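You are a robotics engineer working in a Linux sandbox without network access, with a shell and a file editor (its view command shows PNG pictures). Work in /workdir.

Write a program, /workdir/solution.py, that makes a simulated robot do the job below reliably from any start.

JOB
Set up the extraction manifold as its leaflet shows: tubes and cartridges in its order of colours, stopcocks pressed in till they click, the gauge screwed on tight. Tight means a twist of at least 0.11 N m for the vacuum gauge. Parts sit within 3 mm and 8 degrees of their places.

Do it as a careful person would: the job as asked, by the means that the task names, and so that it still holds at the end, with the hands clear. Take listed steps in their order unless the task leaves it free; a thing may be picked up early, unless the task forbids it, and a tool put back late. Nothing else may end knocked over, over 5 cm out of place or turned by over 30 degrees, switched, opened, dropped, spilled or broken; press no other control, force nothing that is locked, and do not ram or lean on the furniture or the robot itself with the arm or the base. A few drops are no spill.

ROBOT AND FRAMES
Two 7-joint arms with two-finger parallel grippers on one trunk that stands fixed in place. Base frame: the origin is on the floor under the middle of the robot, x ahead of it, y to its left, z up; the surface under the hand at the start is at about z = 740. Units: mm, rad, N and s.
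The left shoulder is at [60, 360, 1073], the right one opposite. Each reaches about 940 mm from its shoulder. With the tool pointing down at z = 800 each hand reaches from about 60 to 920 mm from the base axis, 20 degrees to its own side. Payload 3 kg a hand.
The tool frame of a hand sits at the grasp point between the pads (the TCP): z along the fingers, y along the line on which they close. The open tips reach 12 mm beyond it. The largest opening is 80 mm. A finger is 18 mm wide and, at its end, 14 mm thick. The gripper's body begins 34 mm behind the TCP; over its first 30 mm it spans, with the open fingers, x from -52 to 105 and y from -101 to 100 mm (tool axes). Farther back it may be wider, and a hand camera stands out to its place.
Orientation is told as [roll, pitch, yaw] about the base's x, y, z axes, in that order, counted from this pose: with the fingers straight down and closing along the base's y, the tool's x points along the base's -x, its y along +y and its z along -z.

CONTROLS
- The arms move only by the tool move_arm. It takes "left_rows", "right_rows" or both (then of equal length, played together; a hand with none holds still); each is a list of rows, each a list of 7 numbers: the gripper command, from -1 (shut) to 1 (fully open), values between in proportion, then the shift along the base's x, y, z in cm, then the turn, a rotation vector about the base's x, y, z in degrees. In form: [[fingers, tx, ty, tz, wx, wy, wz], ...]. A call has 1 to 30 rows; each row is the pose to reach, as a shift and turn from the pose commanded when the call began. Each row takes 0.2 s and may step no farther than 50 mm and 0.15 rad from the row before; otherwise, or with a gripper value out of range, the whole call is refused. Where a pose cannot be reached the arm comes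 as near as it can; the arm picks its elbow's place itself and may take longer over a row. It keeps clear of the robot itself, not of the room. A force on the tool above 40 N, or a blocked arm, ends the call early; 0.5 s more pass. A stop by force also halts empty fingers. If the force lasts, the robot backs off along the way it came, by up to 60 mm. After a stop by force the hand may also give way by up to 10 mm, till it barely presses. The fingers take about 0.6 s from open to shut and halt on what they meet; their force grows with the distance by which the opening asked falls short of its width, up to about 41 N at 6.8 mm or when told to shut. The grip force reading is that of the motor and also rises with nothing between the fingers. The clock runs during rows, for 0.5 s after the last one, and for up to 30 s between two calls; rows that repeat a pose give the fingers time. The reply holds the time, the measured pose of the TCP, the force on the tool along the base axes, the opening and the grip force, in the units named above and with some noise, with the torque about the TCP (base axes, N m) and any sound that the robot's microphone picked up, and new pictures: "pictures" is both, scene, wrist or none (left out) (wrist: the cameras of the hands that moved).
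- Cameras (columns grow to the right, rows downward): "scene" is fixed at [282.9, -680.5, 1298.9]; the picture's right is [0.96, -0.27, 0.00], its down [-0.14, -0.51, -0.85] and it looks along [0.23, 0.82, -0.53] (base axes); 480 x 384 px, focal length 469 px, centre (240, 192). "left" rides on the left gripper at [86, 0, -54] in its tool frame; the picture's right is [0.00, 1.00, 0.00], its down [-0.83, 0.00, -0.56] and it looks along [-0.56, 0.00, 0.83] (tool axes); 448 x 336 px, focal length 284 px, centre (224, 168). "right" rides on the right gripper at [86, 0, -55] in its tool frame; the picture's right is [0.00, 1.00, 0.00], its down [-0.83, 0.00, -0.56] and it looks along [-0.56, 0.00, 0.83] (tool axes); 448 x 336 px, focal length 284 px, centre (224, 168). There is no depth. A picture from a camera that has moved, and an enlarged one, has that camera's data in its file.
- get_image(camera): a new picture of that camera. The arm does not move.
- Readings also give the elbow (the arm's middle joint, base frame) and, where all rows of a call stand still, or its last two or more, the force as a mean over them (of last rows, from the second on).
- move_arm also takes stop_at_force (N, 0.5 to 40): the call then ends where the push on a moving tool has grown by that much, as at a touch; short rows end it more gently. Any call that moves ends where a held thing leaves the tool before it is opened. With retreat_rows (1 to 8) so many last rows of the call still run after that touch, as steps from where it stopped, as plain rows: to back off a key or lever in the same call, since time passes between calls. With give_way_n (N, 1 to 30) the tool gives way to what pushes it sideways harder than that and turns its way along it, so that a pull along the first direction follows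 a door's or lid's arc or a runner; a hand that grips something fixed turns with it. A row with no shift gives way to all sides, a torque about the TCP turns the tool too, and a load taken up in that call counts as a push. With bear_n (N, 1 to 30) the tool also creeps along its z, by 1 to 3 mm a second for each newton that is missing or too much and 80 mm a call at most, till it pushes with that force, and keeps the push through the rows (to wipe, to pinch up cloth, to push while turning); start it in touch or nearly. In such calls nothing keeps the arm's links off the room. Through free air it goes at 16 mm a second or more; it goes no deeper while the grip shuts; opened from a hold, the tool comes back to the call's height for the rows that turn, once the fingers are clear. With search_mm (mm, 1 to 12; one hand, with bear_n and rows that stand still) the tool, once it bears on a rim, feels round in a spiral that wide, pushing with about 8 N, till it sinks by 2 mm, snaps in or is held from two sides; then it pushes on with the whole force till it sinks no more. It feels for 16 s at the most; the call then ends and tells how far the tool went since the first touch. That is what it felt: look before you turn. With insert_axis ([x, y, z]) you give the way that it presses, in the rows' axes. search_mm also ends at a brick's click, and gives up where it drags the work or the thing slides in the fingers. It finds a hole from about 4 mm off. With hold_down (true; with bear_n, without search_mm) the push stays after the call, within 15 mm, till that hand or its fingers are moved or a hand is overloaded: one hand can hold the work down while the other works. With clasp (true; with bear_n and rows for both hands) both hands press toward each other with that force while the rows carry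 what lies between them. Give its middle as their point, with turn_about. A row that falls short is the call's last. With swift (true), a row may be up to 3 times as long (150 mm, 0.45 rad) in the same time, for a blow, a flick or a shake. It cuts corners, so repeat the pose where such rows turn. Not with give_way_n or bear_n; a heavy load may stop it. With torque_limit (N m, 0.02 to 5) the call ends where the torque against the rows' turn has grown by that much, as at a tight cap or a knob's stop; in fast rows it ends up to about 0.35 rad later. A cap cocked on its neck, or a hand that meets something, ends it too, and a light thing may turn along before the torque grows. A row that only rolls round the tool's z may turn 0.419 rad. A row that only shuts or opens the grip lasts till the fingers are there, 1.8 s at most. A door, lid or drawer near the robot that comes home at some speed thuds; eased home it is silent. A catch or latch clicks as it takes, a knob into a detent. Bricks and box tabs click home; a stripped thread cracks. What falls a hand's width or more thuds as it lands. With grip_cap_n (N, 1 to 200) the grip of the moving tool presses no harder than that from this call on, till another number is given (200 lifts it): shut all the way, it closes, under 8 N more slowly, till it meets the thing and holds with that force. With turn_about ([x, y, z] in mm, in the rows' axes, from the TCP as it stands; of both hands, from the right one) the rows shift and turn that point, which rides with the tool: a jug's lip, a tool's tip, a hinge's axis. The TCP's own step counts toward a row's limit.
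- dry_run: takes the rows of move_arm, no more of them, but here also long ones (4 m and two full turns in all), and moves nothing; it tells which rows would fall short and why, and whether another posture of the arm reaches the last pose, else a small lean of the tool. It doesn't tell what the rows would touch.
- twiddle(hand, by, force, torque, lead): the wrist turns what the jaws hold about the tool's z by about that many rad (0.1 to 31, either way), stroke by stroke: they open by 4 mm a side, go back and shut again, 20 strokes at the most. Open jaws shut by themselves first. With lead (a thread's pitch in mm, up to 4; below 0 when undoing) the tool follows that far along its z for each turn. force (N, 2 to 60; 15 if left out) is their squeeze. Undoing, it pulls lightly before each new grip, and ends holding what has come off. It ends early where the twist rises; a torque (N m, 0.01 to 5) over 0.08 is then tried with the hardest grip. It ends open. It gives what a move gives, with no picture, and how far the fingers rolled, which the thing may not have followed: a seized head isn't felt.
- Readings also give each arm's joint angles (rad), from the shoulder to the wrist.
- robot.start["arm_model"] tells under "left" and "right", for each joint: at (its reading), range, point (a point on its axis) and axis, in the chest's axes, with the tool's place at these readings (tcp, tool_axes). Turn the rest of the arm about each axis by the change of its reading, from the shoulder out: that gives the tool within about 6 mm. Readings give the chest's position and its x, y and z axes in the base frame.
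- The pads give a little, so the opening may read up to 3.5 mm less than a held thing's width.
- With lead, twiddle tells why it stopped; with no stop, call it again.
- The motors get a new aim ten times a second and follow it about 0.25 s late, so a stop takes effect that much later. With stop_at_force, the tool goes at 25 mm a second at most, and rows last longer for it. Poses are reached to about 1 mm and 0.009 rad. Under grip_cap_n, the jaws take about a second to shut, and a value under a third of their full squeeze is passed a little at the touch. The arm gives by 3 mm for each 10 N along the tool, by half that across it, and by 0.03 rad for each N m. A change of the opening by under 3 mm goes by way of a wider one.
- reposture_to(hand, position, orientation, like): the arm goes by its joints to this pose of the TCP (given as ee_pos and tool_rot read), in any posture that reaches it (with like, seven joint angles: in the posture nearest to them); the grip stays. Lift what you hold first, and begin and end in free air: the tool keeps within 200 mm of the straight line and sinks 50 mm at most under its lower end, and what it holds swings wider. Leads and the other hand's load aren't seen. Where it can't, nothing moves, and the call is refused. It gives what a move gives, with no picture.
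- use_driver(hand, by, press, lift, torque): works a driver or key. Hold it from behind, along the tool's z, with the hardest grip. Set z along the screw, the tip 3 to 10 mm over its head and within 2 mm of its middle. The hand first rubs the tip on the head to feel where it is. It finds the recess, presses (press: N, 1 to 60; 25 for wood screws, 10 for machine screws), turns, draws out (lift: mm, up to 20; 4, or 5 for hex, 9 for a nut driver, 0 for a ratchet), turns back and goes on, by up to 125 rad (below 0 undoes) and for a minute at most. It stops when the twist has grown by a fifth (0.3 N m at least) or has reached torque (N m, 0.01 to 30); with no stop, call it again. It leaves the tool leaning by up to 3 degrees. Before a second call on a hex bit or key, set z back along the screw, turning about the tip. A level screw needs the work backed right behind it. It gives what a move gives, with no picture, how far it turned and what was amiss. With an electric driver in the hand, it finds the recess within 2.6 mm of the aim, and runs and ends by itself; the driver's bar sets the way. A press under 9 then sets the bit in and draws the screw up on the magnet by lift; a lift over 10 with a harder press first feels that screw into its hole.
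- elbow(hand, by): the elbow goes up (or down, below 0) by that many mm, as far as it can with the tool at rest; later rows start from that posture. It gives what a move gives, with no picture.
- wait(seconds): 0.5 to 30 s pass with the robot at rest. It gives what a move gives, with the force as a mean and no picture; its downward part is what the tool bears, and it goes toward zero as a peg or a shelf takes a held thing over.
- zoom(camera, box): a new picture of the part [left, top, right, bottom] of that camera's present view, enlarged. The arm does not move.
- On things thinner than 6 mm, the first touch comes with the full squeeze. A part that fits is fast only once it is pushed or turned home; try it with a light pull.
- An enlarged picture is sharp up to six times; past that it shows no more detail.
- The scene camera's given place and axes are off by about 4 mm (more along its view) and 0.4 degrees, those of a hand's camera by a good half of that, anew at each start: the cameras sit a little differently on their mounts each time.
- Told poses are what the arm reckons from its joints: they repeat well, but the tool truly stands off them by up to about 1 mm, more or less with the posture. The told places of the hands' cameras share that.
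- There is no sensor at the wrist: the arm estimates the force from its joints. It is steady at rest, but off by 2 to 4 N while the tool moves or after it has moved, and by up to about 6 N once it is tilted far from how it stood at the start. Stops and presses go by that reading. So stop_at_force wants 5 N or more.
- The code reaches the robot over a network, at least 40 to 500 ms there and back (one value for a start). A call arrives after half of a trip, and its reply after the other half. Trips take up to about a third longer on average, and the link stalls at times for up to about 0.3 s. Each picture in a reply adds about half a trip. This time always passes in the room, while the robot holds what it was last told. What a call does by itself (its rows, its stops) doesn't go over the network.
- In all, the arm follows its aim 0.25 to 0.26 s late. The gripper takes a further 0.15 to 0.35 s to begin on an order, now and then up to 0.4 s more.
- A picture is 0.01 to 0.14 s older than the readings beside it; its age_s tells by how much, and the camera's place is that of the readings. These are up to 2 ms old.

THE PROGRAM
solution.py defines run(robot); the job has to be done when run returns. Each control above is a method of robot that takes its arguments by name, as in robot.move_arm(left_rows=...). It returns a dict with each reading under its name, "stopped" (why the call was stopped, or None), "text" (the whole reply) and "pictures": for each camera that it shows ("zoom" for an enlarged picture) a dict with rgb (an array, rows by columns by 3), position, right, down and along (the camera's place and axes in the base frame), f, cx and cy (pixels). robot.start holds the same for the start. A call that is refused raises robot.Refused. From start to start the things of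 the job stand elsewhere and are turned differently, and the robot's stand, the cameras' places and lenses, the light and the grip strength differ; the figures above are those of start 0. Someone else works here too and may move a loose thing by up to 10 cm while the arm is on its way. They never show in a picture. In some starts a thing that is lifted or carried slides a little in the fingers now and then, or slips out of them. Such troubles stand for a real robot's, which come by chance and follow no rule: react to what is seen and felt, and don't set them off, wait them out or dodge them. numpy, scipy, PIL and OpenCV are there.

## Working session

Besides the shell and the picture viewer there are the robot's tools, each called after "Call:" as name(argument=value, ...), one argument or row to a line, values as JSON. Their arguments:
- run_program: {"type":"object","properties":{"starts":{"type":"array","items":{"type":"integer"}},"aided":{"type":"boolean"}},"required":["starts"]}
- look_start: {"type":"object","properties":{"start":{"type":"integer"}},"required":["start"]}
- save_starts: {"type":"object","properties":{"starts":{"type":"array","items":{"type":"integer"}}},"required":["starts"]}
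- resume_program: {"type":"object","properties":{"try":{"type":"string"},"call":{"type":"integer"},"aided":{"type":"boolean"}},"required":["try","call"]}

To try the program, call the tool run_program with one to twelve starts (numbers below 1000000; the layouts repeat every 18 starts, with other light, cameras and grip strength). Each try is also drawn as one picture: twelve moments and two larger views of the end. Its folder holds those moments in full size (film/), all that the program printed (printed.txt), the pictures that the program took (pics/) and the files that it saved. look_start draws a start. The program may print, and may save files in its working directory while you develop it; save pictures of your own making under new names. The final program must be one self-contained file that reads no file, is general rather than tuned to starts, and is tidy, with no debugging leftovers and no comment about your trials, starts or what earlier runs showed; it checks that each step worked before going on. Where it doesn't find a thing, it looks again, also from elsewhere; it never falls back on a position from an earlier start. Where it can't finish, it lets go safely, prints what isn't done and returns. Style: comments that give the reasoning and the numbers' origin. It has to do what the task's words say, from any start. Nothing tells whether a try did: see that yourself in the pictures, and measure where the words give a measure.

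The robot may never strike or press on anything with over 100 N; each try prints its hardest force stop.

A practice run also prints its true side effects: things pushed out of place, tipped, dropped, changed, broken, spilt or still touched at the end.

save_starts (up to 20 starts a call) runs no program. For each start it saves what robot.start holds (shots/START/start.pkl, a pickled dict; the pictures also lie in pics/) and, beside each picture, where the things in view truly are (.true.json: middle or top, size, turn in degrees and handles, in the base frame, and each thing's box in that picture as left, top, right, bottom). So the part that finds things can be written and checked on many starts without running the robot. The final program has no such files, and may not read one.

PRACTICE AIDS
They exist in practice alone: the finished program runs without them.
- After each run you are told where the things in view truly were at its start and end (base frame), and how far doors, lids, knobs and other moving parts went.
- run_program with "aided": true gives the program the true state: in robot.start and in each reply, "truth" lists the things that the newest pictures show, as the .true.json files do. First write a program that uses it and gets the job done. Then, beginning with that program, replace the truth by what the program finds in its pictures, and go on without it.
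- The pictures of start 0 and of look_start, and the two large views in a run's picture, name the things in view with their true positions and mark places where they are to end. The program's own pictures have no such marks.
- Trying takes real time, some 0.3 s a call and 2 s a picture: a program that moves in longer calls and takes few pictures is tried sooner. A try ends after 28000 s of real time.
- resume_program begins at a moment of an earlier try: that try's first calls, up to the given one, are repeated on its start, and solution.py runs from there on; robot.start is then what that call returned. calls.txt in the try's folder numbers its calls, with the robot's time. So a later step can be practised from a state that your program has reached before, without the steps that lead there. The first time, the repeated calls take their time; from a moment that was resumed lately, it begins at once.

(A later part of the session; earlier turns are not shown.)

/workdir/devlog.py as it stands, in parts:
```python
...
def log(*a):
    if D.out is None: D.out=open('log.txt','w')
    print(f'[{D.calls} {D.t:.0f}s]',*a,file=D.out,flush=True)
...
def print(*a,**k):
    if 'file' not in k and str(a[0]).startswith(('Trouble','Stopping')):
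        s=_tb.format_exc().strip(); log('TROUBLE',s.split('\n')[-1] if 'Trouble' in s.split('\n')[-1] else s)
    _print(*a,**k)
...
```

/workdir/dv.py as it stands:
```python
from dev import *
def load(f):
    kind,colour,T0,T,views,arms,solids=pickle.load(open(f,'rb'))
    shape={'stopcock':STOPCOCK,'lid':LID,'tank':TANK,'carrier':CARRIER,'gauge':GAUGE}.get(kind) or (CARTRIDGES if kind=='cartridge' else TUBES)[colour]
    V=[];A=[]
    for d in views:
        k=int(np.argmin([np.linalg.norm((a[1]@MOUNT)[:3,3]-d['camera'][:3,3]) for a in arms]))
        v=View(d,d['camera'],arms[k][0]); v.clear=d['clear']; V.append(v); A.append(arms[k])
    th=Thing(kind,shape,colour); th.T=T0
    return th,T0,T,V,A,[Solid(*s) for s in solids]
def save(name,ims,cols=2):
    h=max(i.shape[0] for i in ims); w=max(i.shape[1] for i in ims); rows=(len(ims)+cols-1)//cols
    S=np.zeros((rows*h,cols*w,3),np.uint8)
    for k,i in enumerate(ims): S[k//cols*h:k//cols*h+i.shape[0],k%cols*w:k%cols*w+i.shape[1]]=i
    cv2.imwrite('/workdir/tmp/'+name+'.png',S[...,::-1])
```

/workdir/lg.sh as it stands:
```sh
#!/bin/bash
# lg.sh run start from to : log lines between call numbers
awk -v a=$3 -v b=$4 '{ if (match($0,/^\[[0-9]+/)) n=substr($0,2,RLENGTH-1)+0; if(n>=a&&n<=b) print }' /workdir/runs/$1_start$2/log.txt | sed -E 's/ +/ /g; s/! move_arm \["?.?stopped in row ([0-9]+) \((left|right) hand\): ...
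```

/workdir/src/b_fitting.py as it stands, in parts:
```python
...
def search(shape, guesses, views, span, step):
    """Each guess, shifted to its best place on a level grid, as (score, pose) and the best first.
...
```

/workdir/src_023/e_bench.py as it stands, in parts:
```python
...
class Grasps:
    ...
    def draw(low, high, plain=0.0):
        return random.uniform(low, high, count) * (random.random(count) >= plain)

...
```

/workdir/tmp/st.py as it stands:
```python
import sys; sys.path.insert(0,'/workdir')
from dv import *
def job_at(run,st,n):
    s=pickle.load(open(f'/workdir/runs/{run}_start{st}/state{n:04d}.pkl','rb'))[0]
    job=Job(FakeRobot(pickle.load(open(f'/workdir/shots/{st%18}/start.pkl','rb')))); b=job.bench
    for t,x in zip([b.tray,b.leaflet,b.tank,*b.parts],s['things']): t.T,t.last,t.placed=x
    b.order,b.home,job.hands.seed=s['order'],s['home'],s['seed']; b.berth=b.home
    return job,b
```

Call:
run_program(
  starts=[0,1,6,7,9],
  aided=true,
)

```text
start 0: the program ran to its end; ended at 1810 s after 728 calls; force stops 0; side effects: none; picture: runs/027_start0/film.png
truly, at the start (base frame, mm): tube carrier middle [450.0, 308.0, 802.0], turned 93.0 degrees; manifold lid middle [585.0, 338.0, 767.0], turned -90.0 degrees; collection tube middle [610.0, -174.0, 796.0], turned -90.0 degrees; extraction cartridge middle [647.0, -186.0, 755.0], turned -176.0 degrees; collection tube middle [610.0, -90.0, 796.0], turned -90.0 degrees; extraction cartridge middle [575.0, -184.0, 755.0], turned 5.0 degrees; collection tube middle [610.0, -216.0, 796.0], turned -90.0 degrees; extraction cartridge middle [472.0, -153.0, 755.0], turned -14.0 degrees; collection tube middle [610.0, -132.0, 796.0], turned -90.0 degrees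; extraction cartridge middle [626.0, -40.0, 755.0], turned -45.0 degrees; stopcock middle [396.0, 101.0, 752.0], turned 157.0 degrees; stopcock middle [323.0, -182.0, 746.0], turned 12.0 degrees; stopcock middle [340.0, 73.0, 750.0], turned -2.0 degrees; stopcock middle [483.0, -255.0, 753.0], turned 66.0 degrees; vacuum gauge middle [425.0, -8.0, 762.0], turned 60.0 degrees; manifold tank middle [550.0, 79.0, 812.0], turned -90.0 degrees
truly, at the end (base frame, mm): tube carrier middle [524.0, 128.0, 813.0], turned 91.0 degrees; manifold lid middle [608.0, 252.0, 767.0], turned -78.0 degrees; collection tube middle [523.0, 197.0, 811.0], turned -62.0 degrees; extraction cartridge middle [647.0, -186.0, 755.0], turned -176.0 degrees; collection tube middle [524.0, 156.0, 811.0], turned -107.0 degrees; extraction cartridge middle [575.0, -184.0, 755.0], turned 5.0 degrees; extraction cartridge middle [472.0, -153.0, 755.0], turned -14.0 degrees; stopcock middle [455.0, 402.0, 752.0], turned -174.0 degrees; stopcock middle [323.0, -182.0, 746.0], turned 12.0 degrees; stopcock middle [340.0, 73.0, 750.0], turned -2.0 degrees; stopcock middle [482.0, -255.0, 752.0], turned 59.0 degrees; vacuum gauge middle [483.0, 199.0, 895.0], turned 94.0 degrees
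Trouble: the carrier slipped out of the fingers.
Trouble: the red tube slipped out of the fingers.
Trouble: the yellow tube slipped out of the fingers.
Trouble: the yellow tube is not where it should be.
Trouble: the yellow tube is not where it should be.
Trouble: the yellow tube is not where it should be.
GAVEUP stand_tube
Trouble: the green tube slipped out of the fingers.
Trouble: there is no clear spot for the green tube.
Trouble: the green tube is not where it should be.
Trouble: there is no clear spot for the green tube.
GAVEUP stand_tube
Trouble: the blue tube slipped out of the fingers.
Trouble: no hand has room to take the blue tube.
Trouble: no hand has room to take the blue tube.
Trouble: no hand has room to take the blue tube.
GAVEUP stand_tube
Trouble: the lid slipped out of the fingers.
Trouble: the fingers missed the lid.
Trouble: the fingers missed the lid.
Trouble: the fingers missed the lid.
GAVEUP close_lid
Trouble: the green tube is not where it should be.
Trouble: the gauge slipped out of the fingers.
Trouble: the gauge is nowhere to be seen.
Trouble: the gauge is nowhere to be seen.
GAVEUP set_gauge
Stopping: test over.
Not done: yellow tube, green tube, blue tube, lid, stopcock, stopcock, stopcock, stopcock, red cartridge, yellow cartridge, green cartridge, blue cartridge, gauge, tightening the gauge.
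robot 1810s cpu 440s calls 728 pics 234

start 1: the program ran to its end; ended at 1353 s after 518 calls; force stops 0; side effects: none; picture: runs/027_start1/film.png
truly, at the start (base frame, mm): tube carrier middle [444.0, 354.0, 802.0], turned -131.0 degrees; manifold lid middle [585.0, 338.0, 767.0], turned -90.0 degrees; collection tube middle [610.0, -174.0, 796.0], turned -90.0 degrees; extraction cartridge middle [447.0, 200.0, 755.0], turned -80.0 degrees; collection tube middle [610.0, -90.0, 796.0], turned -90.0 degrees; extraction cartridge middle [470.0, -81.0, 755.0], turned 0.0 degrees; collection tube middle [610.0, -216.0, 796.0], turned -90.0 degrees; extraction cartridge middle [382.0, -171.0, 755.0], turned -155.0 degrees; collection tube middle [610.0, -132.0, 796.0], turned -90.0 degrees; extraction cartridge middle [499.0, -244.0, 757.0], turned 58.0 degrees; stopcock middle [330.0, 78.0, 746.0], turned -37.0 degrees; stopcock middle [705.0, -148.0, 746.0], turned -133.0 degrees; stopcock middle [332.0, -143.0, 746.0], turned -134.0 degrees; stopcock middle [415.0, 118.0, 752.0], turned 41.0 degrees; vacuum gauge middle [462.0, 26.0, 762.0], turned 132.0 degrees; manifold tank middle [550.0, 79.0, 812.0], turned -90.0 degrees
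truly, at the end (base frame, mm): tube carrier middle [468.0, 273.0, 813.0], turned 89.0 degrees; manifold lid middle [469.0, 274.0, 893.0], turned -91.0 degrees; extraction cartridge middle [624.0, -300.0, 749.0], turned 14.0 degrees; extraction cartridge middle [470.0, -81.0, 755.0], turned 0.0 degrees; collection tube middle [492.0, 114.0, 794.0], turned -147.0 degrees; extraction cartridge middle [382.0, -171.0, 755.0], turned -155.0 degrees; collection tube middle [436.0, 242.0, 898.0], turned -102.0 degrees; extraction cartridge middle [499.0, -244.0, 757.0], turned 59.0 degrees; stopcock middle [330.0, 78.0, 746.0], turned -37.0 degrees; stopcock middle [705.0, -148.0, 746.0], turned -133.0 degrees; stopcock middle [332.0, -143.0, 746.0], turned -134.0 degrees; stopcock middle [413.0, 122.0, 752.0], turned 37.0 degrees; vacuum gauge middle [436.0, 89.0, 762.0], turned 168.0 degrees
Trouble: the carrier is not where it should be.
Trouble: the carrier slipped out of the fingers.
Trouble: the red tube slipped out of the fingers.
Trouble: the lid slipped out of the fingers.
Trouble: no hand can get there to look.
Trouble: no hand can get there to look.
GAVEUP stand_tube
Trouble: the yellow tube slipped out of the fingers.
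Trouble: the green tube slipped out of the fingers.
Trouble: no hand has room to take the green tube.
Trouble: no hand has room to take the green tube.
Trouble: no hand has room to take the green tube.
GAVEUP stand_tube
Trouble: the blue tube slipped out of the fingers.
Trouble: the fingers met something on their way down to the blue tube.
Trouble: the fingers met something on their way down to the blue tube.
Trouble: the fingers met something on their way down to the blue tube.
GAVEUP stand_tube
Trouble: the gauge slipped out of the fingers.
Trouble: the gauge is nowhere to be seen.
Trouble: the gauge is nowhere to be seen.
Trouble: the gauge is nowhere to be seen.
GAVEUP set_gauge
Stopping: test over.
Not done: red tube, green tube, blue tube, stopcock, stopcock, stopcock, stopcock, red cartridge, yellow cartridge, green cartridge, blue cartridge, gauge, tightening the gauge.
robot 1353s cpu 485s calls 518 pics 174

start 6: the program ran to its end; ended at 1558 s after 517 calls; force stops 3, the hardest at 40 N; side effects: none; picture: runs/027_start6/film.png
truly, at the start (base frame, mm): tube carrier middle [510.0, 338.0, 802.0], turned -90.0 degrees; manifold lid middle [635.0, 338.0, 767.0], turned -90.0 degrees; collection tube middle [660.0, -174.0, 796.0], turned -90.0 degrees; extraction cartridge middle [454.0, -51.0, 755.0], turned 1.0 degrees; collection tube middle [660.0, -90.0, 796.0], turned -90.0 degrees; extraction cartridge middle [509.0, -157.0, 755.0], turned 21.0 degrees; collection tube middle [660.0, -216.0, 796.0], turned -90.0 degrees; extraction cartridge middle [477.0, 204.0, 755.0], turned -143.0 degrees; collection tube middle [660.0, -132.0, 796.0], turned -90.0 degrees; extraction cartridge middle [450.0, 111.0, 755.0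], turned 29.0 degrees; stopcock middle [557.0, -268.0, 746.0], turned 81.0 degrees; stopcock middle [606.0, -102.0, 752.0], turned 9.0 degrees; stopcock middle [681.0, 57.0, 752.0], turned 91.0 degrees; stopcock middle [695.0, -196.0, 752.0], turned 172.0 degrees; vacuum gauge middle [440.0, 260.0, 762.0], turned -9.0 degrees; manifold tank middle [600.0, 79.0, 812.0], turned -90.0 degrees
truly, at the end (base frame, mm): tube carrier middle [523.0, 217.0, 802.0], turned -95.0 degrees; manifold lid middle [614.0, 152.0, 900.0], turned -90.0 degrees; extraction cartridge middle [454.0, -51.0, 755.0], turned 1.0 degrees; collection tube middle [607.0, 147.0, 765.0], turned 2.0 degrees; extraction cartridge middle [509.0, -157.0, 755.0], turned 21.0 degrees; collection tube middle [521.0, 188.0, 800.0], turned 109.0 degrees; extraction cartridge middle [462.0, 199.0, 755.0], turned -150.0 degrees; collection tube middle [477.0, 92.0, 754.0], turned -139.0 degrees; extraction cartridge middle [437.0, 104.0, 755.0], turned 33.0 degrees; stopcock middle [557.0, -268.0, 746.0], turned 81.0 degrees; stopcock middle [606.0, -102.0, 752.0], turned 9.0 degrees; vacuum gauge middle [534.0, 108.0, 764.0], turned -77.0 degrees
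Trouble: the carrier slipped out of the fingers.
Trouble: no hand has room to take the carrier.
Trouble: no hand has room to take the carrier.
Trouble: no hand has room to take the carrier.
GAVEUP sink_carrier
Trouble: the red tube slipped out of the fingers.
Trouble: no hand has room to take the red tube.
Trouble: no hand has room to take the red tube.
Trouble: no hand has room to take the red tube.
GAVEUP stand_tube
Trouble: the yellow tube slipped out of the fingers.
Trouble: no hand has room to take the yellow tube.
Trouble: no hand has room to take the yellow tube.
Trouble: no hand has room to take the yellow tube.
GAVEUP stand_tube
Trouble: the green tube slipped out of the fingers.
Trouble: the green tube is off its place.
Trouble: no hand has room to take the green tube.
Trouble: no hand has room to take the green tube.
GAVEUP stand_tube
Trouble: the blue tube slipped out of the fingers.
Trouble: no hand has room to take the blue tube.
Trouble: no hand has room to take the blue tube.
Trouble: no hand has room to take the blue tube.
GAVEUP stand_tube
Trouble: the lid slipped out of the fingers.
Trouble: the lid is nowhere to be seen.
Trouble: the lid is nowhere to be seen.
Trouble: the lid is nowhere to be seen.
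GAVEUP close_lid
Trouble: the gauge slipped out of the fingers.
Trouble: the gauge is nowhere to be seen.
Trouble: the gauge is nowhere to be seen.
Trouble: the gauge is nowhere to be seen.
GAVEUP set_gauge
Stopping: test over.
Not done: carrier, red tube, yellow tube, green tube, blue tube, lid, stopcock, stopcock, stopcock, stopcock, red cartridge, yellow cartridge, green cartridge, blue cartridge, gauge, tightening the gauge.
robot 1558s cpu 912s calls 517 pics 165

start 7: the program ran to its end; ended at 1706 s after 749 calls; force stops 0; side effects: none; picture: runs/027_start7/film.png
truly, at the start (base frame, mm): tube carrier middle [510.0, 388.0, 802.0], turned -90.0 degrees; manifold lid middle [635.0, 388.0, 767.0], turned -90.0 degrees; collection tube middle [660.0, -124.0, 796.0], turned -90.0 degrees; extraction cartridge middle [736.0, -187.0, 755.0], turned 64.0 degrees; collection tube middle [660.0, -40.0, 796.0], turned -90.0 degrees; extraction cartridge middle [452.0, 34.0, 755.0], turned 26.0 degrees; collection tube middle [660.0, -166.0, 796.0], turned -90.0 degrees; extraction cartridge middle [542.0, -188.0, 757.0], turned -97.0 degrees; collection tube middle [660.0, -82.0, 796.0], turned -90.0 degrees; extraction cartridge middle [518.0, -20.0, 755.0], turned -12.0 degrees; stopcock middle [701.0, -140.0, 753.0], turned 2.0 degrees; stopcock middle [404.0, 15.0, 754.0], turned -116.0 degrees; stopcock middle [411.0, -127.0, 752.0], turned -172.0 degrees; stopcock middle [760.0, -145.0, 746.0], turned -126.0 degrees; vacuum gauge middle [426.0, 347.0, 762.0], turned 51.0 degrees; manifold tank middle [600.0, 129.0, 812.0], turned -90.0 degrees
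truly, at the end (base frame, mm): tube carrier middle [665.0, 368.0, 813.0], turned -90.0 degrees; manifold lid middle [661.0, 566.0, 767.0], turned -90.0 degrees; collection tube middle [665.0, 437.0, 811.0], turned -23.0 degrees; extraction cartridge middle [736.0, -187.0, 755.0], turned 64.0 degrees; collection tube middle [638.0, 407.0, 769.0], turned -180.0 degrees; collection tube middle [665.0, 340.0, 811.0], turned -68.0 degrees; extraction cartridge middle [542.0, -188.0, 757.0], turned -97.0 degrees; extraction cartridge middle [518.0, -20.0, 755.0], turned -12.0 degrees; stopcock middle [701.0, -140.0, 753.0], turned 3.0 degrees; stopcock middle [760.0, -145.0, 746.0], turned -126.0 degrees; vacuum gauge middle [602.0, 230.0, 762.0], turned 112.0 degrees
Trouble: the carrier slipped out of the fingers.
Trouble: the red tube slipped out of the fingers.
Trouble: the red tube slipped out of the fingers.
Trouble: the yellow tube slipped out of the fingers.
Trouble: the lid slipped out of the fingers.
Trouble: the yellow tube is not where it should be.
Trouble: the yellow tube is not where it should be.
GAVEUP stand_tube
Trouble: the green tube slipped out of the fingers.
Trouble: the blue tube slipped out of the fingers.
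Trouble: the blue tube is not where it should be.
Trouble: the blue tube is not where it should be.
Trouble: the blue tube slipped out of the fingers.
GAVEUP stand_tube
Trouble: no hand has room to take the lid.
Trouble: no hand has room to take the lid.
Trouble: no hand has room to take the lid.
Trouble: no hand has room to take the lid.
GAVEUP close_lid
Trouble: the gauge slipped out of the fingers.
Trouble: the gauge is nowhere to be seen.
Trouble: the gauge is nowhere to be seen.
Trouble: the gauge is nowhere to be seen.
GAVEUP set_gauge
Stopping: test over.
Not done: yellow tube, blue tube, lid, stopcock, stopcock, stopcock, stopcock, red cartridge, yellow cartridge, green cartridge, blue cartridge, gauge, tightening the gauge.
robot 1706s cpu 541s calls 749 pics 310

start 9: the program ran to its end; ended at 530 s after 210 calls; force stops 0; side effects: none; picture: runs/027_start9/film.png
truly, at the start (base frame, mm): tube carrier middle [399.0, 253.0, 802.0], turned -54.0 degrees; manifold lid middle [535.0, 238.0, 767.0], turned -90.0 degrees; collection tube middle [560.0, -274.0, 796.0], turned -90.0 degrees; extraction cartridge middle [316.0, -154.0, 757.0], turned 65.0 degrees; collection tube middle [560.0, -190.0, 796.0], turned -90.0 degrees; extraction cartridge middle [314.0, -41.0, 755.0], turned 16.0 degrees; collection tube middle [560.0, -316.0, 796.0], turned -90.0 degrees; extraction cartridge middle [371.0, -59.0, 755.0], turned 130.0 degrees; collection tube middle [560.0, -232.0, 796.0], turned -90.0 degrees; extraction cartridge middle [415.0, -5.0, 755.0], turned 100.0 degrees; stopcock middle [447.0, -400.0, 746.0], turned 115.0 degrees; stopcock middle [427.0, -110.0, 752.0], turned -92.0 degrees; stopcock middle [527.0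, -247.0, 752.0], turned -20.0 degrees; stopcock middle [335.0, -364.0, 746.0], turned -76.0 degrees; vacuum gauge middle [410.0, 53.0, 762.0], turned 68.0 degrees; manifold tank middle [500.0, -21.0, 812.0], turned -90.0 degrees
truly, at the end (base frame, mm): tube carrier middle [419.0, 192.0, 812.0], turned -59.0 degrees; manifold lid middle [526.0, 208.0, 767.0], turned -86.0 degrees; collection tube middle [560.0, -274.0, 796.0], turned -90.0 degrees; extraction cartridge middle [318.0, -149.0, 757.0], turned 68.0 degrees; collection tube middle [560.0, -190.0, 796.0], turned -90.0 degrees; extraction cartridge middle [314.0, -41.0, 755.0], turned 16.0 degrees; collection tube middle [560.0, -316.0, 796.0], turned -90.0 degrees; extraction cartridge middle [371.0, -59.0, 755.0], turned 130.0 degrees; collection tube middle [560.0, -232.0, 796.0], turned -90.0 degrees; extraction cartridge middle [415.0, -5.0, 755.0], turned 100.0 degrees; stopcock middle [447.0, -400.0, 746.0], turned 115.0 degrees; stopcock middle [427.0, -110.0, 752.0], turned -92.0 degrees; stopcock middle [527.0, -247.0, 752.0], turned -20.0 degrees; stopcock middle [335.0, -364.0, 746.0], turned -76.0 degrees; vacuum gauge middle [414.0, 42.0, 762.0], turned 74.0 degrees
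Trouble: the carrier slipped out of the fingers.
Trouble: the carrier is nowhere to be seen.
Trouble: the carrier is nowhere to be seen.
Trouble: the carrier is nowhere to be seen.
GAVEUP sink_carrier
Trouble: 'NoneType' object is not subscriptable.
Trouble: 'NoneType' object is not subscriptable.
Trouble: 'NoneType' object is not subscriptable.
Trouble: 'NoneType' object is not subscriptable.
GAVEUP stand_tube
Trouble: 'NoneType' object is not subscriptable.
Trouble: 'NoneType' object is not subscriptable.
Trouble: 'NoneType' object is not subscriptable.
Trouble: 'NoneType' object is not subscriptable.
GAVEUP stand_tube
Trouble: 'NoneType' object is not subscriptable.
Trouble: 'NoneType' object is not subscriptable.
Trouble: 'NoneType' object is not subscriptable.
Trouble: 'NoneType' object is not subscriptable.
GAVEUP stand_tube
Trouble: 'NoneType' object is not subscriptable.
Trouble: 'NoneType' object is not subscriptable.
Trouble: 'NoneType' object is not subscriptable.
Trouble: 'NoneType' object is not subscriptable.
GAVEUP stand_tube
Trouble: the lid slipped out of the fingers.
Trouble: no hand has room to take the lid.
Trouble: no hand has room to take the lid.
Trouble: no hand has room to take the lid.
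GAVEUP close_lid
Trouble: the gauge slipped out of the fingers.
Trouble: the gauge does not sit square in the fingers.
Trouble: the gauge does not sit square in the fingers.
Trouble: the gauge does not sit square in the fingers.
GAVEUP set_gauge
Stopping: test over.
Not done: carrier, red tube, yellow tube, green tube, blue tube, lid, stopcock, stopcock, stopcock, stopcock, red cartridge, yellow cartridge, green cartridge, blue cartridge, gauge, tightening the gauge.
robot 529s cpu 126s calls 210 pics 60
```

```bash
cd /workdir; for s in 0 1 6 7 9; do echo "== $s"; grep -h "TESTDROP\|EXAMINE\|GAVEUP" runs/027_start$s/log.txt | sed 's/\[\([0-9.]*, \)\{8,\}[0-9.]*\]//; s/\.0//g' | cut -c1-210 | awk '!/EXAMINE/ || (n[$4 $5]++<2)'; done; grep -h ELBOW runs/027*/log.txt | wc -l;  grep -h ELBOW runs/027*/log.txt | head -8
```

```text
== 0
[39 81s] TESTDROP carrier 1/8 from [-99. 202. 144.] tilt 0 -> [('carrier', [-86, 173, 56], 0)]
[77 150s] TESTDROP red tube 7/11 from [ 20. -46. 218.] tilt 0 -> [('tube', [25, -10, 117], 9), ('tank', [-0, -27, 66], 0)]
[114 244s]   EXAMINE red tube [0.67, 0.67, 0.39, 0.46, 0.2, 0.51, 0.22, 0.31] True p [581.  98. 885.] at [575.  95. 863.] tilt 9 ERR [-0.  -0.9  0.2] ttilt 9 propped
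[146 302s] TESTDROP yellow tube 8/8 from [ -1.  31. 219.] tilt 0 -> [('tube', [-1, 30, 65], 0)]
[189 420s]   EXAMINE yellow tube [0.44, 0.49, 0.32, 0.46, 0.49, 0.61, 0.62, 0.58] True p [548. 138. 823.] at [549. 137. 811.] tilt 0 ERR [0.4 0.7 0.5] ttilt 0 propped
[263 619s]   EXAMINE yellow tube [0.44, 0.45, 0.63, 0.63, 0.24, 0.47, 0.54, 0.43] True p [435. 156. 827.] at [435. 156. 811.] tilt 0 ERR [ 0.4  0.6 -0.1] ttilt 0 propped
[352 873s] GAVEUP stand_tube
[368 900s] TESTDROP green tube 8/11 from [-75. -77. 218.] tilt 0 -> [('tube', [-92, -51, 114], 28), ('tank', [-114, -8, 66], 0)]
[410 1005s]   EXAMINE green tube [0.29, 0.28, 0.29, 0.32, 0.29, 0.25, 0.25, 0.35] True p [461.  50. 867.] at [466.  41. 890.] tilt 153 ERR [  8.3 -14.4  30.2] ttilt 28 propped
[461 1155s]   EXAMINE green tube [0.32, 0.29, 0.21, 0.34, 0.23, 0.5, 0.3, 0.29] True p [462.  49. 877.] at [471.  33. 907.] tilt 152 ERR [ 11.9 -22.4  47.1] ttilt 28 propped
[471 1195s] GAVEUP stand_tube
[491 1231s] TESTDROP blue tube 6/15 from [  23. -222.  119.] tilt 2 -> [('tube', [23, -219, 50], 0)]
[533 1328s]   EXAMINE blue tube [0.25, 0.27, 0.62, 0.31, 0.38, 0.18, 0.25, 0.21] True p [ 571. -113.  805.] at [ 573. -113.  796.] tilt 0 ERR [-0.1 -0.3 -0. ] ttilt 0 propped
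[592 1446s] GAVEUP stand_tube
[608 1469s] TESTDROP lid 1/9 from [ 34. 234.  45.] tilt 1 -> [('lid', [21, 216, 21], 0)]
[641 1531s] GAVEUP close_lid
[677 1663s] TESTDROP gauge 5/15 from [-80.  43. 143.] tilt 0 -> [('gauge', [-67, 93, 149], 0)]
[726 1803s] GAVEUP set_gauge
== 1
[98 200s] TESTDROP red tube 7/11 from [ 22. -49. 218.] tilt 0 -> [('tube', [29, 38, 23], 90), ('tank', [2, -29, 66], 0)]
[135 297s]   EXAMINE red tube [0.42, 0.14, 0.4, 0.16, 08, 0.12, 0.34, 07] False p [576. 161. 807.] None 
[140 313s]   EXAMINE red tube [0.42, 0.16, 0.69, 0.23, 09, 0.62, 0.1, 0.12] True p [579. 160. 781.] at [580. 161. 756.] tilt 10 ERR [  1.6  15.2 -12.8] ttilt 90 propped
[153 360s] TESTDROP lid 4/8 from [ 59. 345.  29.] tilt 0 -> [('lid', [68, 417, 21], 4), ('leaflet', [252, 47, 127], 0)]
[191 484s] GAVEUP stand_tube
[206 507s] TESTDROP yellow tube 1/12 from [  61. -197.  119.] tilt 1 -> [('tube', [39, -134, 50], 0)]
[267 645s]   EXAMINE yellow tube [0.29, 0.21, 0.71, 0.21, 0.71, 0.5, 0.5, 06] True p [585. -21. 805.] at [586. -26. 796.] tilt 0 ERR [-1.4  0.1 -0. ] ttilt 0 propped
[311 725s] TESTDROP green tube 8/14 from [-22. -56. 186.] tilt 0 -> [('tube', [-57, 9, 49], 19), ('tank', [-82, 137, 66], 0)]
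[333 783s]   EXAMINE green tube  False p [459. 114. 754.] at [484. 112. 754.] tilt 90 ERR [ -8.2  -4.6 -40.7] ttilt 19 
[335 846s] GAVEUP stand_tube
[350 900s] TESTDROP blue tube 7/11 from [-34. -16. 187.] tilt 0 -> [('tube', [-31, -41, 8], 90), ('tank', [-82, 137, 66], 0)]
[365 932s]   EXAMINE blue tube  True p [512.  43. 755.] at [516.  67. 753.] tilt 90 ERR [-0.7 -0.1 -0.8] ttilt 90 
[411 1082s] GAVEUP stand_tube
[445 1143s] TESTDROP gauge 3/5 from [-85. -11.  94.] tilt 0 -> [('stopcock', [-136, 13, 6], 90), ('gauge', [-112, -20, 16], 180)]
[516 1346s] GAVEUP set_gauge
== 6
[39 81s] TESTDROP carrier 2/9 from [-75. 197. 143.] tilt 0 -> [('carrier', [-62, 106, 63], 15), ('cartridge', [-131, 89, 9], 88)]
[51 102s] GAVEUP sink_carrier
[66 126s] TESTDROP red tube 3/13 from [  42. -201.  186.] tilt 1 -> [('tube', [41, -168, 50], 0), ('tank', [1, -29, 66], 0)]
[100 207s]   EXAMINE red tube  False p [685. -76. 755.] at [662. -68. 759.] tilt 100 ERR [  2.   21.6 -37.2] ttilt 0 
[102 270s] GAVEUP stand_tube
[118 325s] TESTDROP yellow tube 8/17 from [ 10. -42. 217.] tilt 3 -> [('tube', [27, -158, 49], 20), ('tube', [2, 38, 19], 90)]
[161 440s]   EXAMINE yellow tube [0.28, 0.3, 0.38, 0.36, 0.29, 0.17, 0.45, 0.39] True p [597. 162. 775.] at [593. 172. 811.] tilt 163 ERR [-6.9 25.7 46.2] ttilt 90 propped
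[163 503s] GAVEUP stand_tube
[179 560s] TESTDROP green tube 1/12 from [  61. -324.  120.] tilt 1 -> [('tube', [74, -382, 7], 97), ('tank', [1, -29, 66], 0)]
[192 587s]   EXAMINE green tube  True p [ 691. -291.  750.] at [ 673. -273.  753.] tilt 97 ERR [-0.6 -0.4 -0.3] ttilt 97 
[295 767s] GAVEUP stand_tube
[311 825s] TESTDROP blue tube 9/12 from [-55. -16. 217.] tilt 0 -> [('tube', [-103, -1, 8], 90), ('cartridge', [-155, -1, 9], 88)]
[327 863s]   EXAMINE blue tube  True p [477. 126. 754.] at [494. 106. 753.] tilt 90 ERR [-1.2 -0.8 -1. ] ttilt 90 
[342 966s] GAVEUP stand_tube
[357 1019s] TESTDROP lid 4/8 from [ 22. 115. 143.] tilt 0 -> [('lid', [15, 44, 154], 0), ('tray', [-43, -8, 12], 0)]
[432 1295s] GAVEUP close_lid
[448 1326s] TESTDROP gauge 4/10 from [-97.  41. 122.] tilt 0 -> [('tube', [-122, -16, 8], 90), ('cartridge', [-161, -4, 9], 88), ('gauge', [-64, -0, 18], 50)]
[515 1550s] GAVEUP set_gauge
== 7
[44 93s] TESTDROP carrier 1/9 from [-90. 229. 144.] tilt 1 -> [('carrier', [-68, 186, 56], 0)]
[82 160s] TESTDROP red tube 3/11 from [  49. -204.  186.] tilt 1 -> [('tube', [100, -135, 10], 87), ('tank', [2, -29, 66], 0)]
[98 202s]   EXAMINE red tube  True p [723.  26. 759.] at [697.  24. 758.] tilt 87 ERR [-0.9  1.   0.5] ttilt 87 
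[116 259s]   EXAMINE red tube  True p [ 443. -253.  748.] at [ 419. -259.  747.] tilt 90 ERR [-0.4 -0.1 -1. ] ttilt 90 
[166 358s] TESTDROP yellow tube 5/8 from [ 21. -47. 219.] tilt 1 -> [('tube', [-25, 38, 23], 90)]
[229 486s]   EXAMINE yellow tube [0.48, 0.39, 0.38, 0.35, 0.35, 0.37, 0.46, 0.45] True p [572. 207. 791.] at [572. 200. 768.] tilt 27 ERR [-0.6  3.6 -0.7] ttilt 90 propped
[242 536s] TESTDROP lid 2/11 from [ 36. 254.  40.] tilt 0 -> [('lid', [37, 263, 24], 1)]
[326 774s]   EXAMINE yellow tube [0.39, 0.14, 0.13, 0.12, 0.15, 0.19, 0.16, 0.14] True p [642. 236. 853.] at [652. 242. 880.] tilt 160 ERR [  14.6 -165.   110.6] ttilt 90 propped
[333 801s] GAVEUP stand_tube
[348 824s] TESTDROP green tube 7/14 from [ 63. -72. 187.] tilt 0 -> [('tube', [96, 24, 10], 88), ('tank', [66, 182, 66], 0)]
[363 861s]   EXAMINE green tube  True p [705. 206. 757.] at [693. 182. 752.] tilt 87 ERR [-0.8  0.  -4.1] ttilt 88 
[430 1016s] TESTDROP blue tube 8/18 from [ 64. -72. 162.] tilt 1 -> [('tube', [65, -63, 50], 0)]
[461 1087s]   EXAMINE blue tube  False p [710. 100. 758.] at [686.  97. 760.] tilt 95 ERR [ 22.8   1.8 -36.1] ttilt 0 
[498 1190s]   EXAMINE blue tube  False p [710. 101. 758.] at [686.  97. 760.] tilt 94 ERR [ 22.6   2.2 -36.3] ttilt 0 
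[554 1334s] GAVEUP stand_tube
[561 1348s] GAVEUP close_lid
[576 1373s] TESTDROP gauge 8/16 from [-52. 127.  88.] tilt 6 -> [('cartridge', [-56, -346, 10], 90), ('tube', [-10, -114, 49], 0), ('stopcock', [-187, -285, 5], 93), ('gauge', [4, 72, 16], 180), ('leaflet', [27
[747 1700s] GAVEUP set_gauge
== 9
[41 100s] TESTDROP carrier 2/9 from [-84. 208. 141.] tilt 1 -> [('carrier', [-86, 191, 103], 47), ('stopcock', [-52, -407, -1], 90), ('leaflet', [260, 4, 127], 0)]
[105 309s] GAVEUP sink_carrier
[109 317s] GAVEUP stand_tube
[113 322s] GAVEUP stand_tube
[117 328s] GAVEUP stand_tube
[121 333s] GAVEUP stand_tube
[138 364s] TESTDROP lid 1/8 from [ 36. 232. 143.] tilt 0 -> [('lid', [27, 201, 21], 0)]
[144 379s] GAVEUP close_lid
[160 408s] TESTDROP gauge 1/30 from [-90.  46.  57.] tilt 0 -> [('gauge', [-85, 35, 16], 0), ('leaflet', [260, 4, 127], 0)]
[202 508s] GAVEUP set_gauge
7
[537 1349s]   ELBOW right planned/before/after z [1341. 1305. 1334.] [-0.1  0.4  0.6  2.  -0.3  0.9 -3. ] tool off 0.5
[316 736s]   ELBOW right planned/before/after z [1371. 1304. 1365.] [ 1.4  0.3 -0.9  2.4 -1.1  0.6  0.6] tool off 1.0
[357 915s]   ELBOW left planned/before/after z [1255. 1231. 1249.] [0.2 0.8 0.4 1.4 0.4 1.  1.4] tool off 0.7
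[105 307s]   ELBOW left planned/before/after z [1229. 1206. 1223.] [ 0.4  0.9  0.4  1.3 -0.3  1.1 -0.8] tool off 0.4
[126 290s]   ELBOW right planned/before/after z [1325. 1305. 1322.] [ 0.   0.5  0.4  2.1  1.   0.8 -2.3] tool off 0.6
[317 756s]   ELBOW right planned/before/after z [1326. 1286. 1321.] [0.2 0.5 0.5 1.8 0.8 0.8 1. ] tool off 0.4
[389 943s]   ELBOW left planned/before/after z [1267. 1236. 1263.] [ 0.2  0.7  0.3  1.7  0.7  1.1 -2.2] tool off 0.9
```

```bash
cd /workdir && for x in 020_start12:341 020_start12:507 020_start12:590 021_start21:117 021_start22:247 021_start34:519 021_start5:155 023_start23:597 023_start40:123 025_start64:273; do r=${x%:*}; n=${x#*:}; echo "== $x"; grep -n "^\[$n " runs/$r/log.txt | head -1 | cut -d: -f1 | (read l; sed -n "$((l-2)),$((l+4))p" runs/$r/log.txt | grep -v "left the tool\|TROUBLE\|STEP" | head -4| cut -c1-150); done
```

```text
== 020_start12:341
[335 683s]   grasp yellow cartridge right cost 2.4 toolz [-0.36 -0.08 -0.93] w 26 axis [-0.92 -0.   -0.4 ] at [26.2  0.  21.4]
[340 697s]   holds right p[ 455.4 -396.8  803.6] z[-0.36 -0.08 -0.93] F[-0.4, -0.7, 0.6] gap 13.9 gf 42.1
[342 703s] SHIFT stopcock
[342 703s] PICK stopcock
== 020_start12:507
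[505 1029s]   holds right p[ 678.7 -513.1  803.7] z[-0.02  0.69 -0.72] F[1.5, 1.1, 0.0] gap 13.9 gf 42.8
[506 1029s]   grip red cartridge [0.5, 0.51] slid [-1.5  0.   0.3] [ 0. -2. -0.] at [ 678. -488.  792.] tilt 86 ERR [-0.1 -0.4 -0.9] ttilt 88
[511 1037s]   locate red cartridge [0.67, 0.55] p [ 623. -416.  747.] at [ 609. -398.  749.] tilt 88 ERR [-0.9 -0.1 -0.1] ttilt 88
[511 1037s] PICK red cartridge
== 020_start12:590
[585 1168s]   measure gauge [0.79] moved [0.9 1.2 0.2] [-0.  0. -0.] at [430. 170. 762.] tilt 0 ERR [ 0.7  0.3 -0.1] ttilt 0
[585 1168s]   grasp gauge right cost 2.7 toolz [-0. -0. -1.] w 50 axis [ 0. -0. -1.] at [ 0. -0. 33.]
[593 1183s]   measure gauge [0.85] moved [-0.6  1.9  0. ] [ 0. -0. -0.] at [430. 171. 762.] tilt 0 ERR [0.9 0.3 0. ] ttilt 0
[593 1183s] PICK gauge
== 021_start21:117
[112 241s]   measure lid [0.88] moved [-0.4 -1.4 -2.1] [0. 0. 0.] at [510. 297. 768.] tilt 0 ERR [ 0.3 -0.2  1.1] ttilt 0 dyaw 0.6
[112 241s]   grasp lid left cost 3.4 toolz [ 0.    0.01 -1.  ] w 24 axis [-0.  0. -1.] at [-0.   0.  35.5]
[120 255s]   measure lid [0.97] moved [-0.4 -1.2  2. ] [-0.  0.  1.] at [511. 299. 770.] tilt 0 ERR [0.6 0.7 2.5] ttilt 0 dyaw 0.0
[120 255s] PICK lid
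== 021_start22:247
[245 608s]   holds right p[ 489.6 -270.4  801.2] z[-0.06  0.64 -0.77] F[-1.0, 0.0, -1.2] gap 13.0 gf 0.0
[246 608s]   grip stopcock [0.01, 0.0] slid [0. 0. 0.] [0. 0. 0.] at [ 484. -258.  790.] tilt 90 ERR [ -4.4 -30.9  44.4] ttilt 90 
[251 615s]   locate stopcock [0.45, 0.2] True p [ 481. -224.  752.] at [ 487. -226.  746.] tilt 90 ERR [-0.6  1.  -0.4] ttilt 90
[251 615s] PICK stopcock
== 021_start34:519
[513 1254s]   grasp red cartridge right cost 2.6 toolz [ 0.05  0.47 -0.88] w 26 axis [-0.88 -0.   -0.47] at [27.8  0.  25.7]
[518 1270s]   holds right p[ 581.8 -525.4  803.9] z[ 0.06  0.47 -0.88] F[-4.4, 1.2, -0.2] gap 13.8 gf 38.0
[523 1284s]   locate red cartridge [0.74, 0.35] True p [ 588. -501.  752.] at [ 589. -501.  748.] tilt 86 ERR [-0.1  2.3 -0.7] ttilt 88
[523 1284s] SHIFT red cartridge
== 021_start5:155
[149 333s]   holds right p[303.6 407.6 885.4] z[-0.08  0.09 -0.99] F[-0.2, 0.0, -17.2] gap 10.9 gf 23.5
[221 531s] Traceback (most recent call last):
== 023_start23:597
[593 1317s]   lower stopcock off [ 0.8 -0.  11.7] right p[508.9  84.3 928.8] z[-0.5   0.51 -0.7 ] F[-1.3, -2.2, 0.1] gap 12.5 gf 38.5
[597 1329s] Traceback (most recent call last):
  File "solution.py", line 2165, in _
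    try: f(self)
== 023_start40:123
[117 250s]   grasp stopcock left cost 6.6 toolz [ 0.15  0.34 -0.93] w 37 axis [ 0.93 -0.    0.37] at [-3.9  0.   8.3]
[122 262s]   holds left p[551.8  24.8 807.5] z[ 0.15  0.35 -0.93] F[0.0, -0.3, -2.0] gap 11.9 gf 0.2
[129 276s]   locate stopcock [0.46, 0.11] True p [ 653. -215.  752.] at [ 656. -226.  746.] tilt 90 ERR [ 0.2  0.7 -0.4] ttilt 90
[129 276s] SHIFT stopcock
== 025_start64:273
[268 607s]   grasp stopcock left cost 2.7 toolz [-0.1   0.2  -0.97] w 34 axis [ 1. -0. -0.] at [-13.8   0.    6.7]
[272 615s]      ! move_arm ['stops so far: 1, the hardest at 40 N', 'stopped in row 3 (left hand): the force on the tool passed its limit at 40 N (the
[278 624s]   locate stopcock [0.52, 0.51, 0.45, 0.5, 0.44, 0.25, 0.25, 0.26, 0.25, 0.18] True p [470. -48. 752.] at [463. -50. 753.] tilt 80 ERR [-0.4
[278 624s] SHIFT stopcock
```

```bash
cd /workdir && ./lg.sh 027 0 608 622 170; ./lg.sh 027 9 138 141 170;  ./lg.sh 027 9 152 178 170; ./lg.sh 027 7 242 262 170 | head
```

```text
[608 1469s] TESTDROP lid 1/9 from [34. 234. 45.] tilt 1 -> [('lid', [21.0, 216.0, 21.0], 0)]
[608 1469s] TROUBLE the lid slipped out of the fingers
[612 1475s] measure lid [0.96] moved [-1.7 0.2 0.1] [-0. 0. 0.] at [572. 322. 767.] tilt 0 ERR [1.5 0.3 0.4] ttilt 0 dyaw 0.3
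[612 1475s] PICK lid
[614 1481s] measure lid [0.89] moved [-0.8 -0. 0.3] [0. -0. 0.] at [572. 322. 768.] tilt 0 ERR [0.6 0.2 0.7] ttilt 0 dyaw 0.4
[614 1481s] grasp lid left cost 2.9 toolz [-0.14 -0. -0.99] w 24 axis [0.14 0. -0.99] at [-4.9 0. 35.2]
[621 1494s] measure lid [0.48] moved [-11.6 10.2 0.1] [-0. -0. -1.] at [560. 332. 768.] tilt 0 ERR [1. 85.4 0.7] ttilt 0 dyaw -0.3
[621 1494s] TROUBLE the fingers missed the lid
[622 1495s] PICK lid
[138 364s] TESTDROP lid 1/8 from [36. 232. 143.] tilt 0 -> [('lid', [27.0, 201.0, 21.0], 0)]
[138 364s] TROUBLE the lid slipped out of the fingers
[153 402s] holds right p[408.9 52.8 824.9] z[0.26 -0. -0.97] F[2.9, -1.4, -2.1] gap 38.9 gf 38.1
[154 402s] grip gauge [0.97, 0.97] slid [-0.1 0.1 0.1] [-0. 0. 0.] at [409. 53. 808.] tilt 0 ERR [-0.8 -0.2 0.2] ttilt 0 
[160 408s] TESTDROP gauge 1/30 from [-90. 46. 57.] tilt 0 -> [('gauge', [-85.0, 35.0, 16.0], 0), ('leaflet', [260.0, 4.0, 127.0], 0)]
[160 408s] TROUBLE the gauge slipped out of the fingers
[164 416s] measure gauge [0.96] moved [-1.4 -1.9 0.] [-0. 0. -0.] at [414. 41. 762.] tilt 0 ERR [-0.2 -0.6 0.2] ttilt 0
[164 416s] PICK gauge
[168 434s] measure gauge [0.98] moved [0.6 0.6 0.] [-0. -0. 0.] at [414. 42. 762.] tilt 0 ERR [0.3 0. 0.3] ttilt 0
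[168 434s] grasp gauge left cost 11.6 toolz [0.41 -0.11 -0.91] w 50 axis [-0.42 0. -0.91] at [13.9 -0. 29.9]
[173 445s] holds left p[413.9 43. 824.1] z[0.4 -0.11 -0.91] F[-0.8, -0.9, 0.5] gap 38.9 gf 37.7
[174 445s] grip gauge [0.0, 0.0] slid [0. 0. 0.] [0. 0. 0.] at [414. 43. 807.] tilt 0 ERR [0.3 -0.2 0.3] ttilt 0 
[174 445s] TROUBLE the gauge does not sit square in the fingers
[177 454s] lower gauge off [-0.3 -0.1 0.4] left p[413.8 42.6 780.5] z[0.4 -0.11 -0.91] F[1.2, 1.4, 2.4] gap 38.9 gf 37.9
[242 536s] TESTDROP lid 2/11 from [36. 254. 40.] tilt 0 -> [('lid', [37.0, 263.0, 24.0], 1)]
[242 536s] TROUBLE the lid slipped out of the fingers
[244 539s] STEP drag [660. 367. 745.] state244 cpu 206 pics 92
[244 539s] PICK tank
[246 574s] measure tank [0.47] moved [0.4 1. -0.9] [0. -0. -0.] at [599. 130. 810.] tilt 0 ERR [-0.8 1.3 -1.8] ttilt 0 dyaw -0.6
[246 574s] grasp tank left cost 1.6 toolz [-0. -0.01 -1.] w 18 axis [0. 0. -1.] at [-0. -40.5 118.]
[251 586s] dragged left p[695.5 369.3 867.5] z[0. -0.01 -1.] F[3.2, 2.3, -9.8] gap 8.9 gf 30.9
[256 594s] measure tank [0.43] moved [0.2 -0.6 -0.6] [-0. 0. -0.] at [664. 340. 811.] tilt 0 ERR [-1.5 -0.3 -0.9] ttilt 0 dyaw -0.5
[256 594s] SHIFT yellow tube
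[256 594s] PICK yellow tube
```

```bash
cd /workdir && ./lg.sh 027 9 139 146 170; python - <<'E'
import re,glob,collections,numpy as np
S=collections.defaultdict(list)
for f in glob.glob('/workdir/runs/02[357]_start*/log.txt'):
    for l in open(f):
        m=re.search(r'measure (lid|carrier|gauge|\w+ tube|tank|stopcock|\w+ cartridge) \[([\d.]+)\].* at \[(.*?)\].*ERR \[(.*?)\]',l)
        if m:
            z=float(m[3].split()[2]); e=np.abs(np.array(m[4].split(),float)).max(); k=m[1].split()[-1]
            loose={'lid':z<800,'carrier':z<808,'gauge':z<800,'tube':z<805}.get(k,True)
            S[k,loose,e<6].append(float(m[2]))
for k in sorted(S): v=np.sort(S[k]); print(k,len(v),v[:7] if k[2] else v[-7:],np.median(v))
E
```

```text
[142 371s] measure lid [0.97] moved [-1. 2.2 0.1] [-0. 0. -1.] at [526. 208. 767.] tilt 0 ERR [0.1 -0.3 0.5] ttilt 0 dyaw -0.1
[142 371s] PICK lid
[142 371s] TROUBLE no hand has room to take the lid
[143 377s] PICK lid
[143 377s] TROUBLE no hand has room to take the lid
[144 379s] PICK lid
[144 379s] TROUBLE no hand has room to take the lid
[144 379s] GAVEUP close_lid
[145 380s] STEP click_again state145 cpu 105 pics 49
[145 380s] STEP set_gauge state145 cpu 105 pics 49
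[145 380s] PICK gauge
('carrier', False, np.True_) 23 [0.51 0.56 0.57 0.58 0.58 0.6  0.6 ] 0.61
('carrier', True, np.False_) 3 [0.09 0.21 0.49] 0.21
('carrier', True, np.True_) 58 [0.63 0.63 0.66 0.67 0.7  0.7  0.7 ] 0.81
('cartridge', True, np.True_) 106 [0.48 0.51 0.51 0.54 0.54 0.54 0.54] 0.67
('gauge', False, np.True_) 13 [0.36 0.46 0.63 0.65 0.65 0.73 0.79] 0.79
('gauge', True, np.True_) 51 [0.55 0.58 0.6  0.6  0.62 0.69 0.73] 0.95
('lid', False, np.True_) 17 [0.74 0.76 0.77 0.8  0.83 0.84 0.86] 0.86
('lid', True, np.False_) 18 [0.48 0.48 0.48 0.48 0.48 0.49 0.49] 0.46499999999999997
('lid', True, np.True_) 61 [0.34 0.66 0.69 0.75 0.76 0.78 0.8 ] 0.9
('stopcock', True, np.False_) 5 [0.01 0.02 0.04 0.05 0.07] 0.04
('stopcock', True, np.True_) 179 [0.34 0.37 0.39 0.4  0.4  0.43 0.44] 0.56
('tank', True, np.False_) 14 [0.16 0.27 0.27 0.28 0.33 0.36 0.4 ] 0.15000000000000002
('tank', True, np.True_) 142 [0.14 0.15 0.15 0.16 0.16 0.16 0.17] 0.47
('tube', False, np.False_) 15 [0.11 0.12 0.19 0.21 0.23 0.29 0.34] 0.09
('tube', False, np.True_) 85 [0.43 0.46 0.47 0.47 0.5  0.5  0.51] 0.63
('tube', True, np.False_) 37 [0.05 0.05 0.07 0.07 0.09 0.1  0.22] 0.03
('tube', True, np.True_) 115 [0.35 0.36 0.4  0.42 0.44 0.45 0.47] 0.63
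```

```bash
cd /workdir && ./lg.sh 027 6 39 52 150 | head -8; ./lg.sh 027 0 368 471 150 | grep -v "locate\|measure" | head -24; cat tmp/sh.py; cat > tmp/t39.py <<'E'
from st import *
ims=[]
for st,n in ((0,410),(0,461),(1,333),(6,100),(1,140),(7,229)):
    th,T0,T,V,A,S=load(f'/workdir/runs/027_start{st}/v{n:04d}_examine.pkl')
    ims+=[draw(v,[(th.shape,T)]) for v in V]
save('a1',ims,4)
E
cd tmp; python t39.py
```

```text
[39 81s] TESTDROP carrier 2/9 from [-75. 197. 143.] tilt 0 -> [('carrier', [-62.0, 106.0, 63.0], 15), ('cartridge', [-131.0, 89.0, 9.0], 88)]
[39 81s] TROUBLE the carrier slipped out of the fingers
[43 87s] measure carrier [0.49] moved [0.2 0. 0.] [-0. -0. -4.] at [537. 214. 802.] tilt 0 ERR [0.9 -0.4 -6.9] ttilt 15 dyaw -0.5
[45 92s] measure tank [0.56] moved [0.4 -0.4 -0.5] [-0. -0. -0.] at [600. 79. 810.] tilt 0 ERR [0.4 0.3 -1.6] ttilt 0 dyaw -0.0
[45 92s] PICK carrier
[45 92s] TROUBLE no hand has room to take the carrier
[48 97s] measure tank [0.57] moved [-0.3 -0.2 -0.2] [0. -0. 0.] at [600. 79. 810.] tilt 0 ERR [0.2 0.1 -1.8] ttilt 0 dyaw -0.0
[48 97s] PICK carrier
[368 900s] TESTDROP green tube 8/11 from [-75. -77. 218.] tilt 0 -> [('tube', [-92.0, -51.0, 114.0], 28), ('tank', [-114.0, -8.0, 66.0], 0)]
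[368 900s] TROUBLE the green tube slipped out of the fingers
[410 1005s] EXAMINE green tube [0.29, 0.28, 0.29, 0.32, 0.29, 0.25, 0.25, 0.35] True p [461. 50. 867.] at [466. 41. 890.] tilt 153 ERR [8.3 -14.4 30.2
[410 1005s] SHIFT green tube
[410 1005s] PICK green tube
[413 1024s] grasp green tube right cost 4.1 toolz [0.4 -0.72 -0.57] w 26 axis [-0.99 -0. 0.12] at [39.2 -0. 3.]
[418 1038s] holds right p[467.4 39.9 950.] z[0.4 -0.72 -0.57] F[-1.3, -0.7, -0.9] gap 14.6 gf 11.5
[418 1038s] TROUBLE there is no clear spot for the green tube
[421 1047s] lower green tube off [0.1 0.2 -0.5] right p[467.6 40.3 905.8] z[0.4 -0.72 -0.57] F[-1.9, -1.5, -0.7] gap 14.6 gf 11.7
[424 1051s] SHIFT green tube
[424 1051s] PICK green tube
[430 1074s] TROUBLE the green tube is not where it should be
[461 1155s] EXAMINE green tube [0.32, 0.29, 0.21, 0.34, 0.23, 0.5, 0.3, 0.29] True p [462. 49. 877.] at [471. 33. 907.] tilt 152 ERR [11.9 -22.4 47.1]
[461 1155s] SHIFT green tube
[461 1155s] PICK green tube
[466 1181s] grasp green tube right cost 5.6 toolz [0.35 -0.63 -0.69] w 26 axis [-0.96 0. 0.28] at [51.8 -0. -6.2]
[471 1195s] holds right p[468.1 39.2 953.9] z[0.35 -0.63 -0.7] F[-1.7, -1.0, -0.8] gap 14.6 gf 10.9
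[471 1195s] TROUBLE there is no clear spot for the green tube
[471 1195s] GAVEUP stand_tube
"""sh.py run start call... : dumps with the fitted outline"""
from a2 import *
ims=[]; run,st=sys.argv[1:3]
for c in sys.argv[3:]:
    if ':' in c: st,c=c.split(':')
    f=sorted(glob.glob(f'/workdir/runs/{run}_start{st}/v{int(c):04d}_*.pkl'))[0]
    th,T0,T,V,A,S=load(f); im=draw(V[0],[(th.shape,T)] if T is not None else [],1.0); cv2.putText(im,f'{st}:{c}',(4,14),0,.5,(255,255,0)); ims.append(im)
save('a1',ims,min(3,len(ims)))
```

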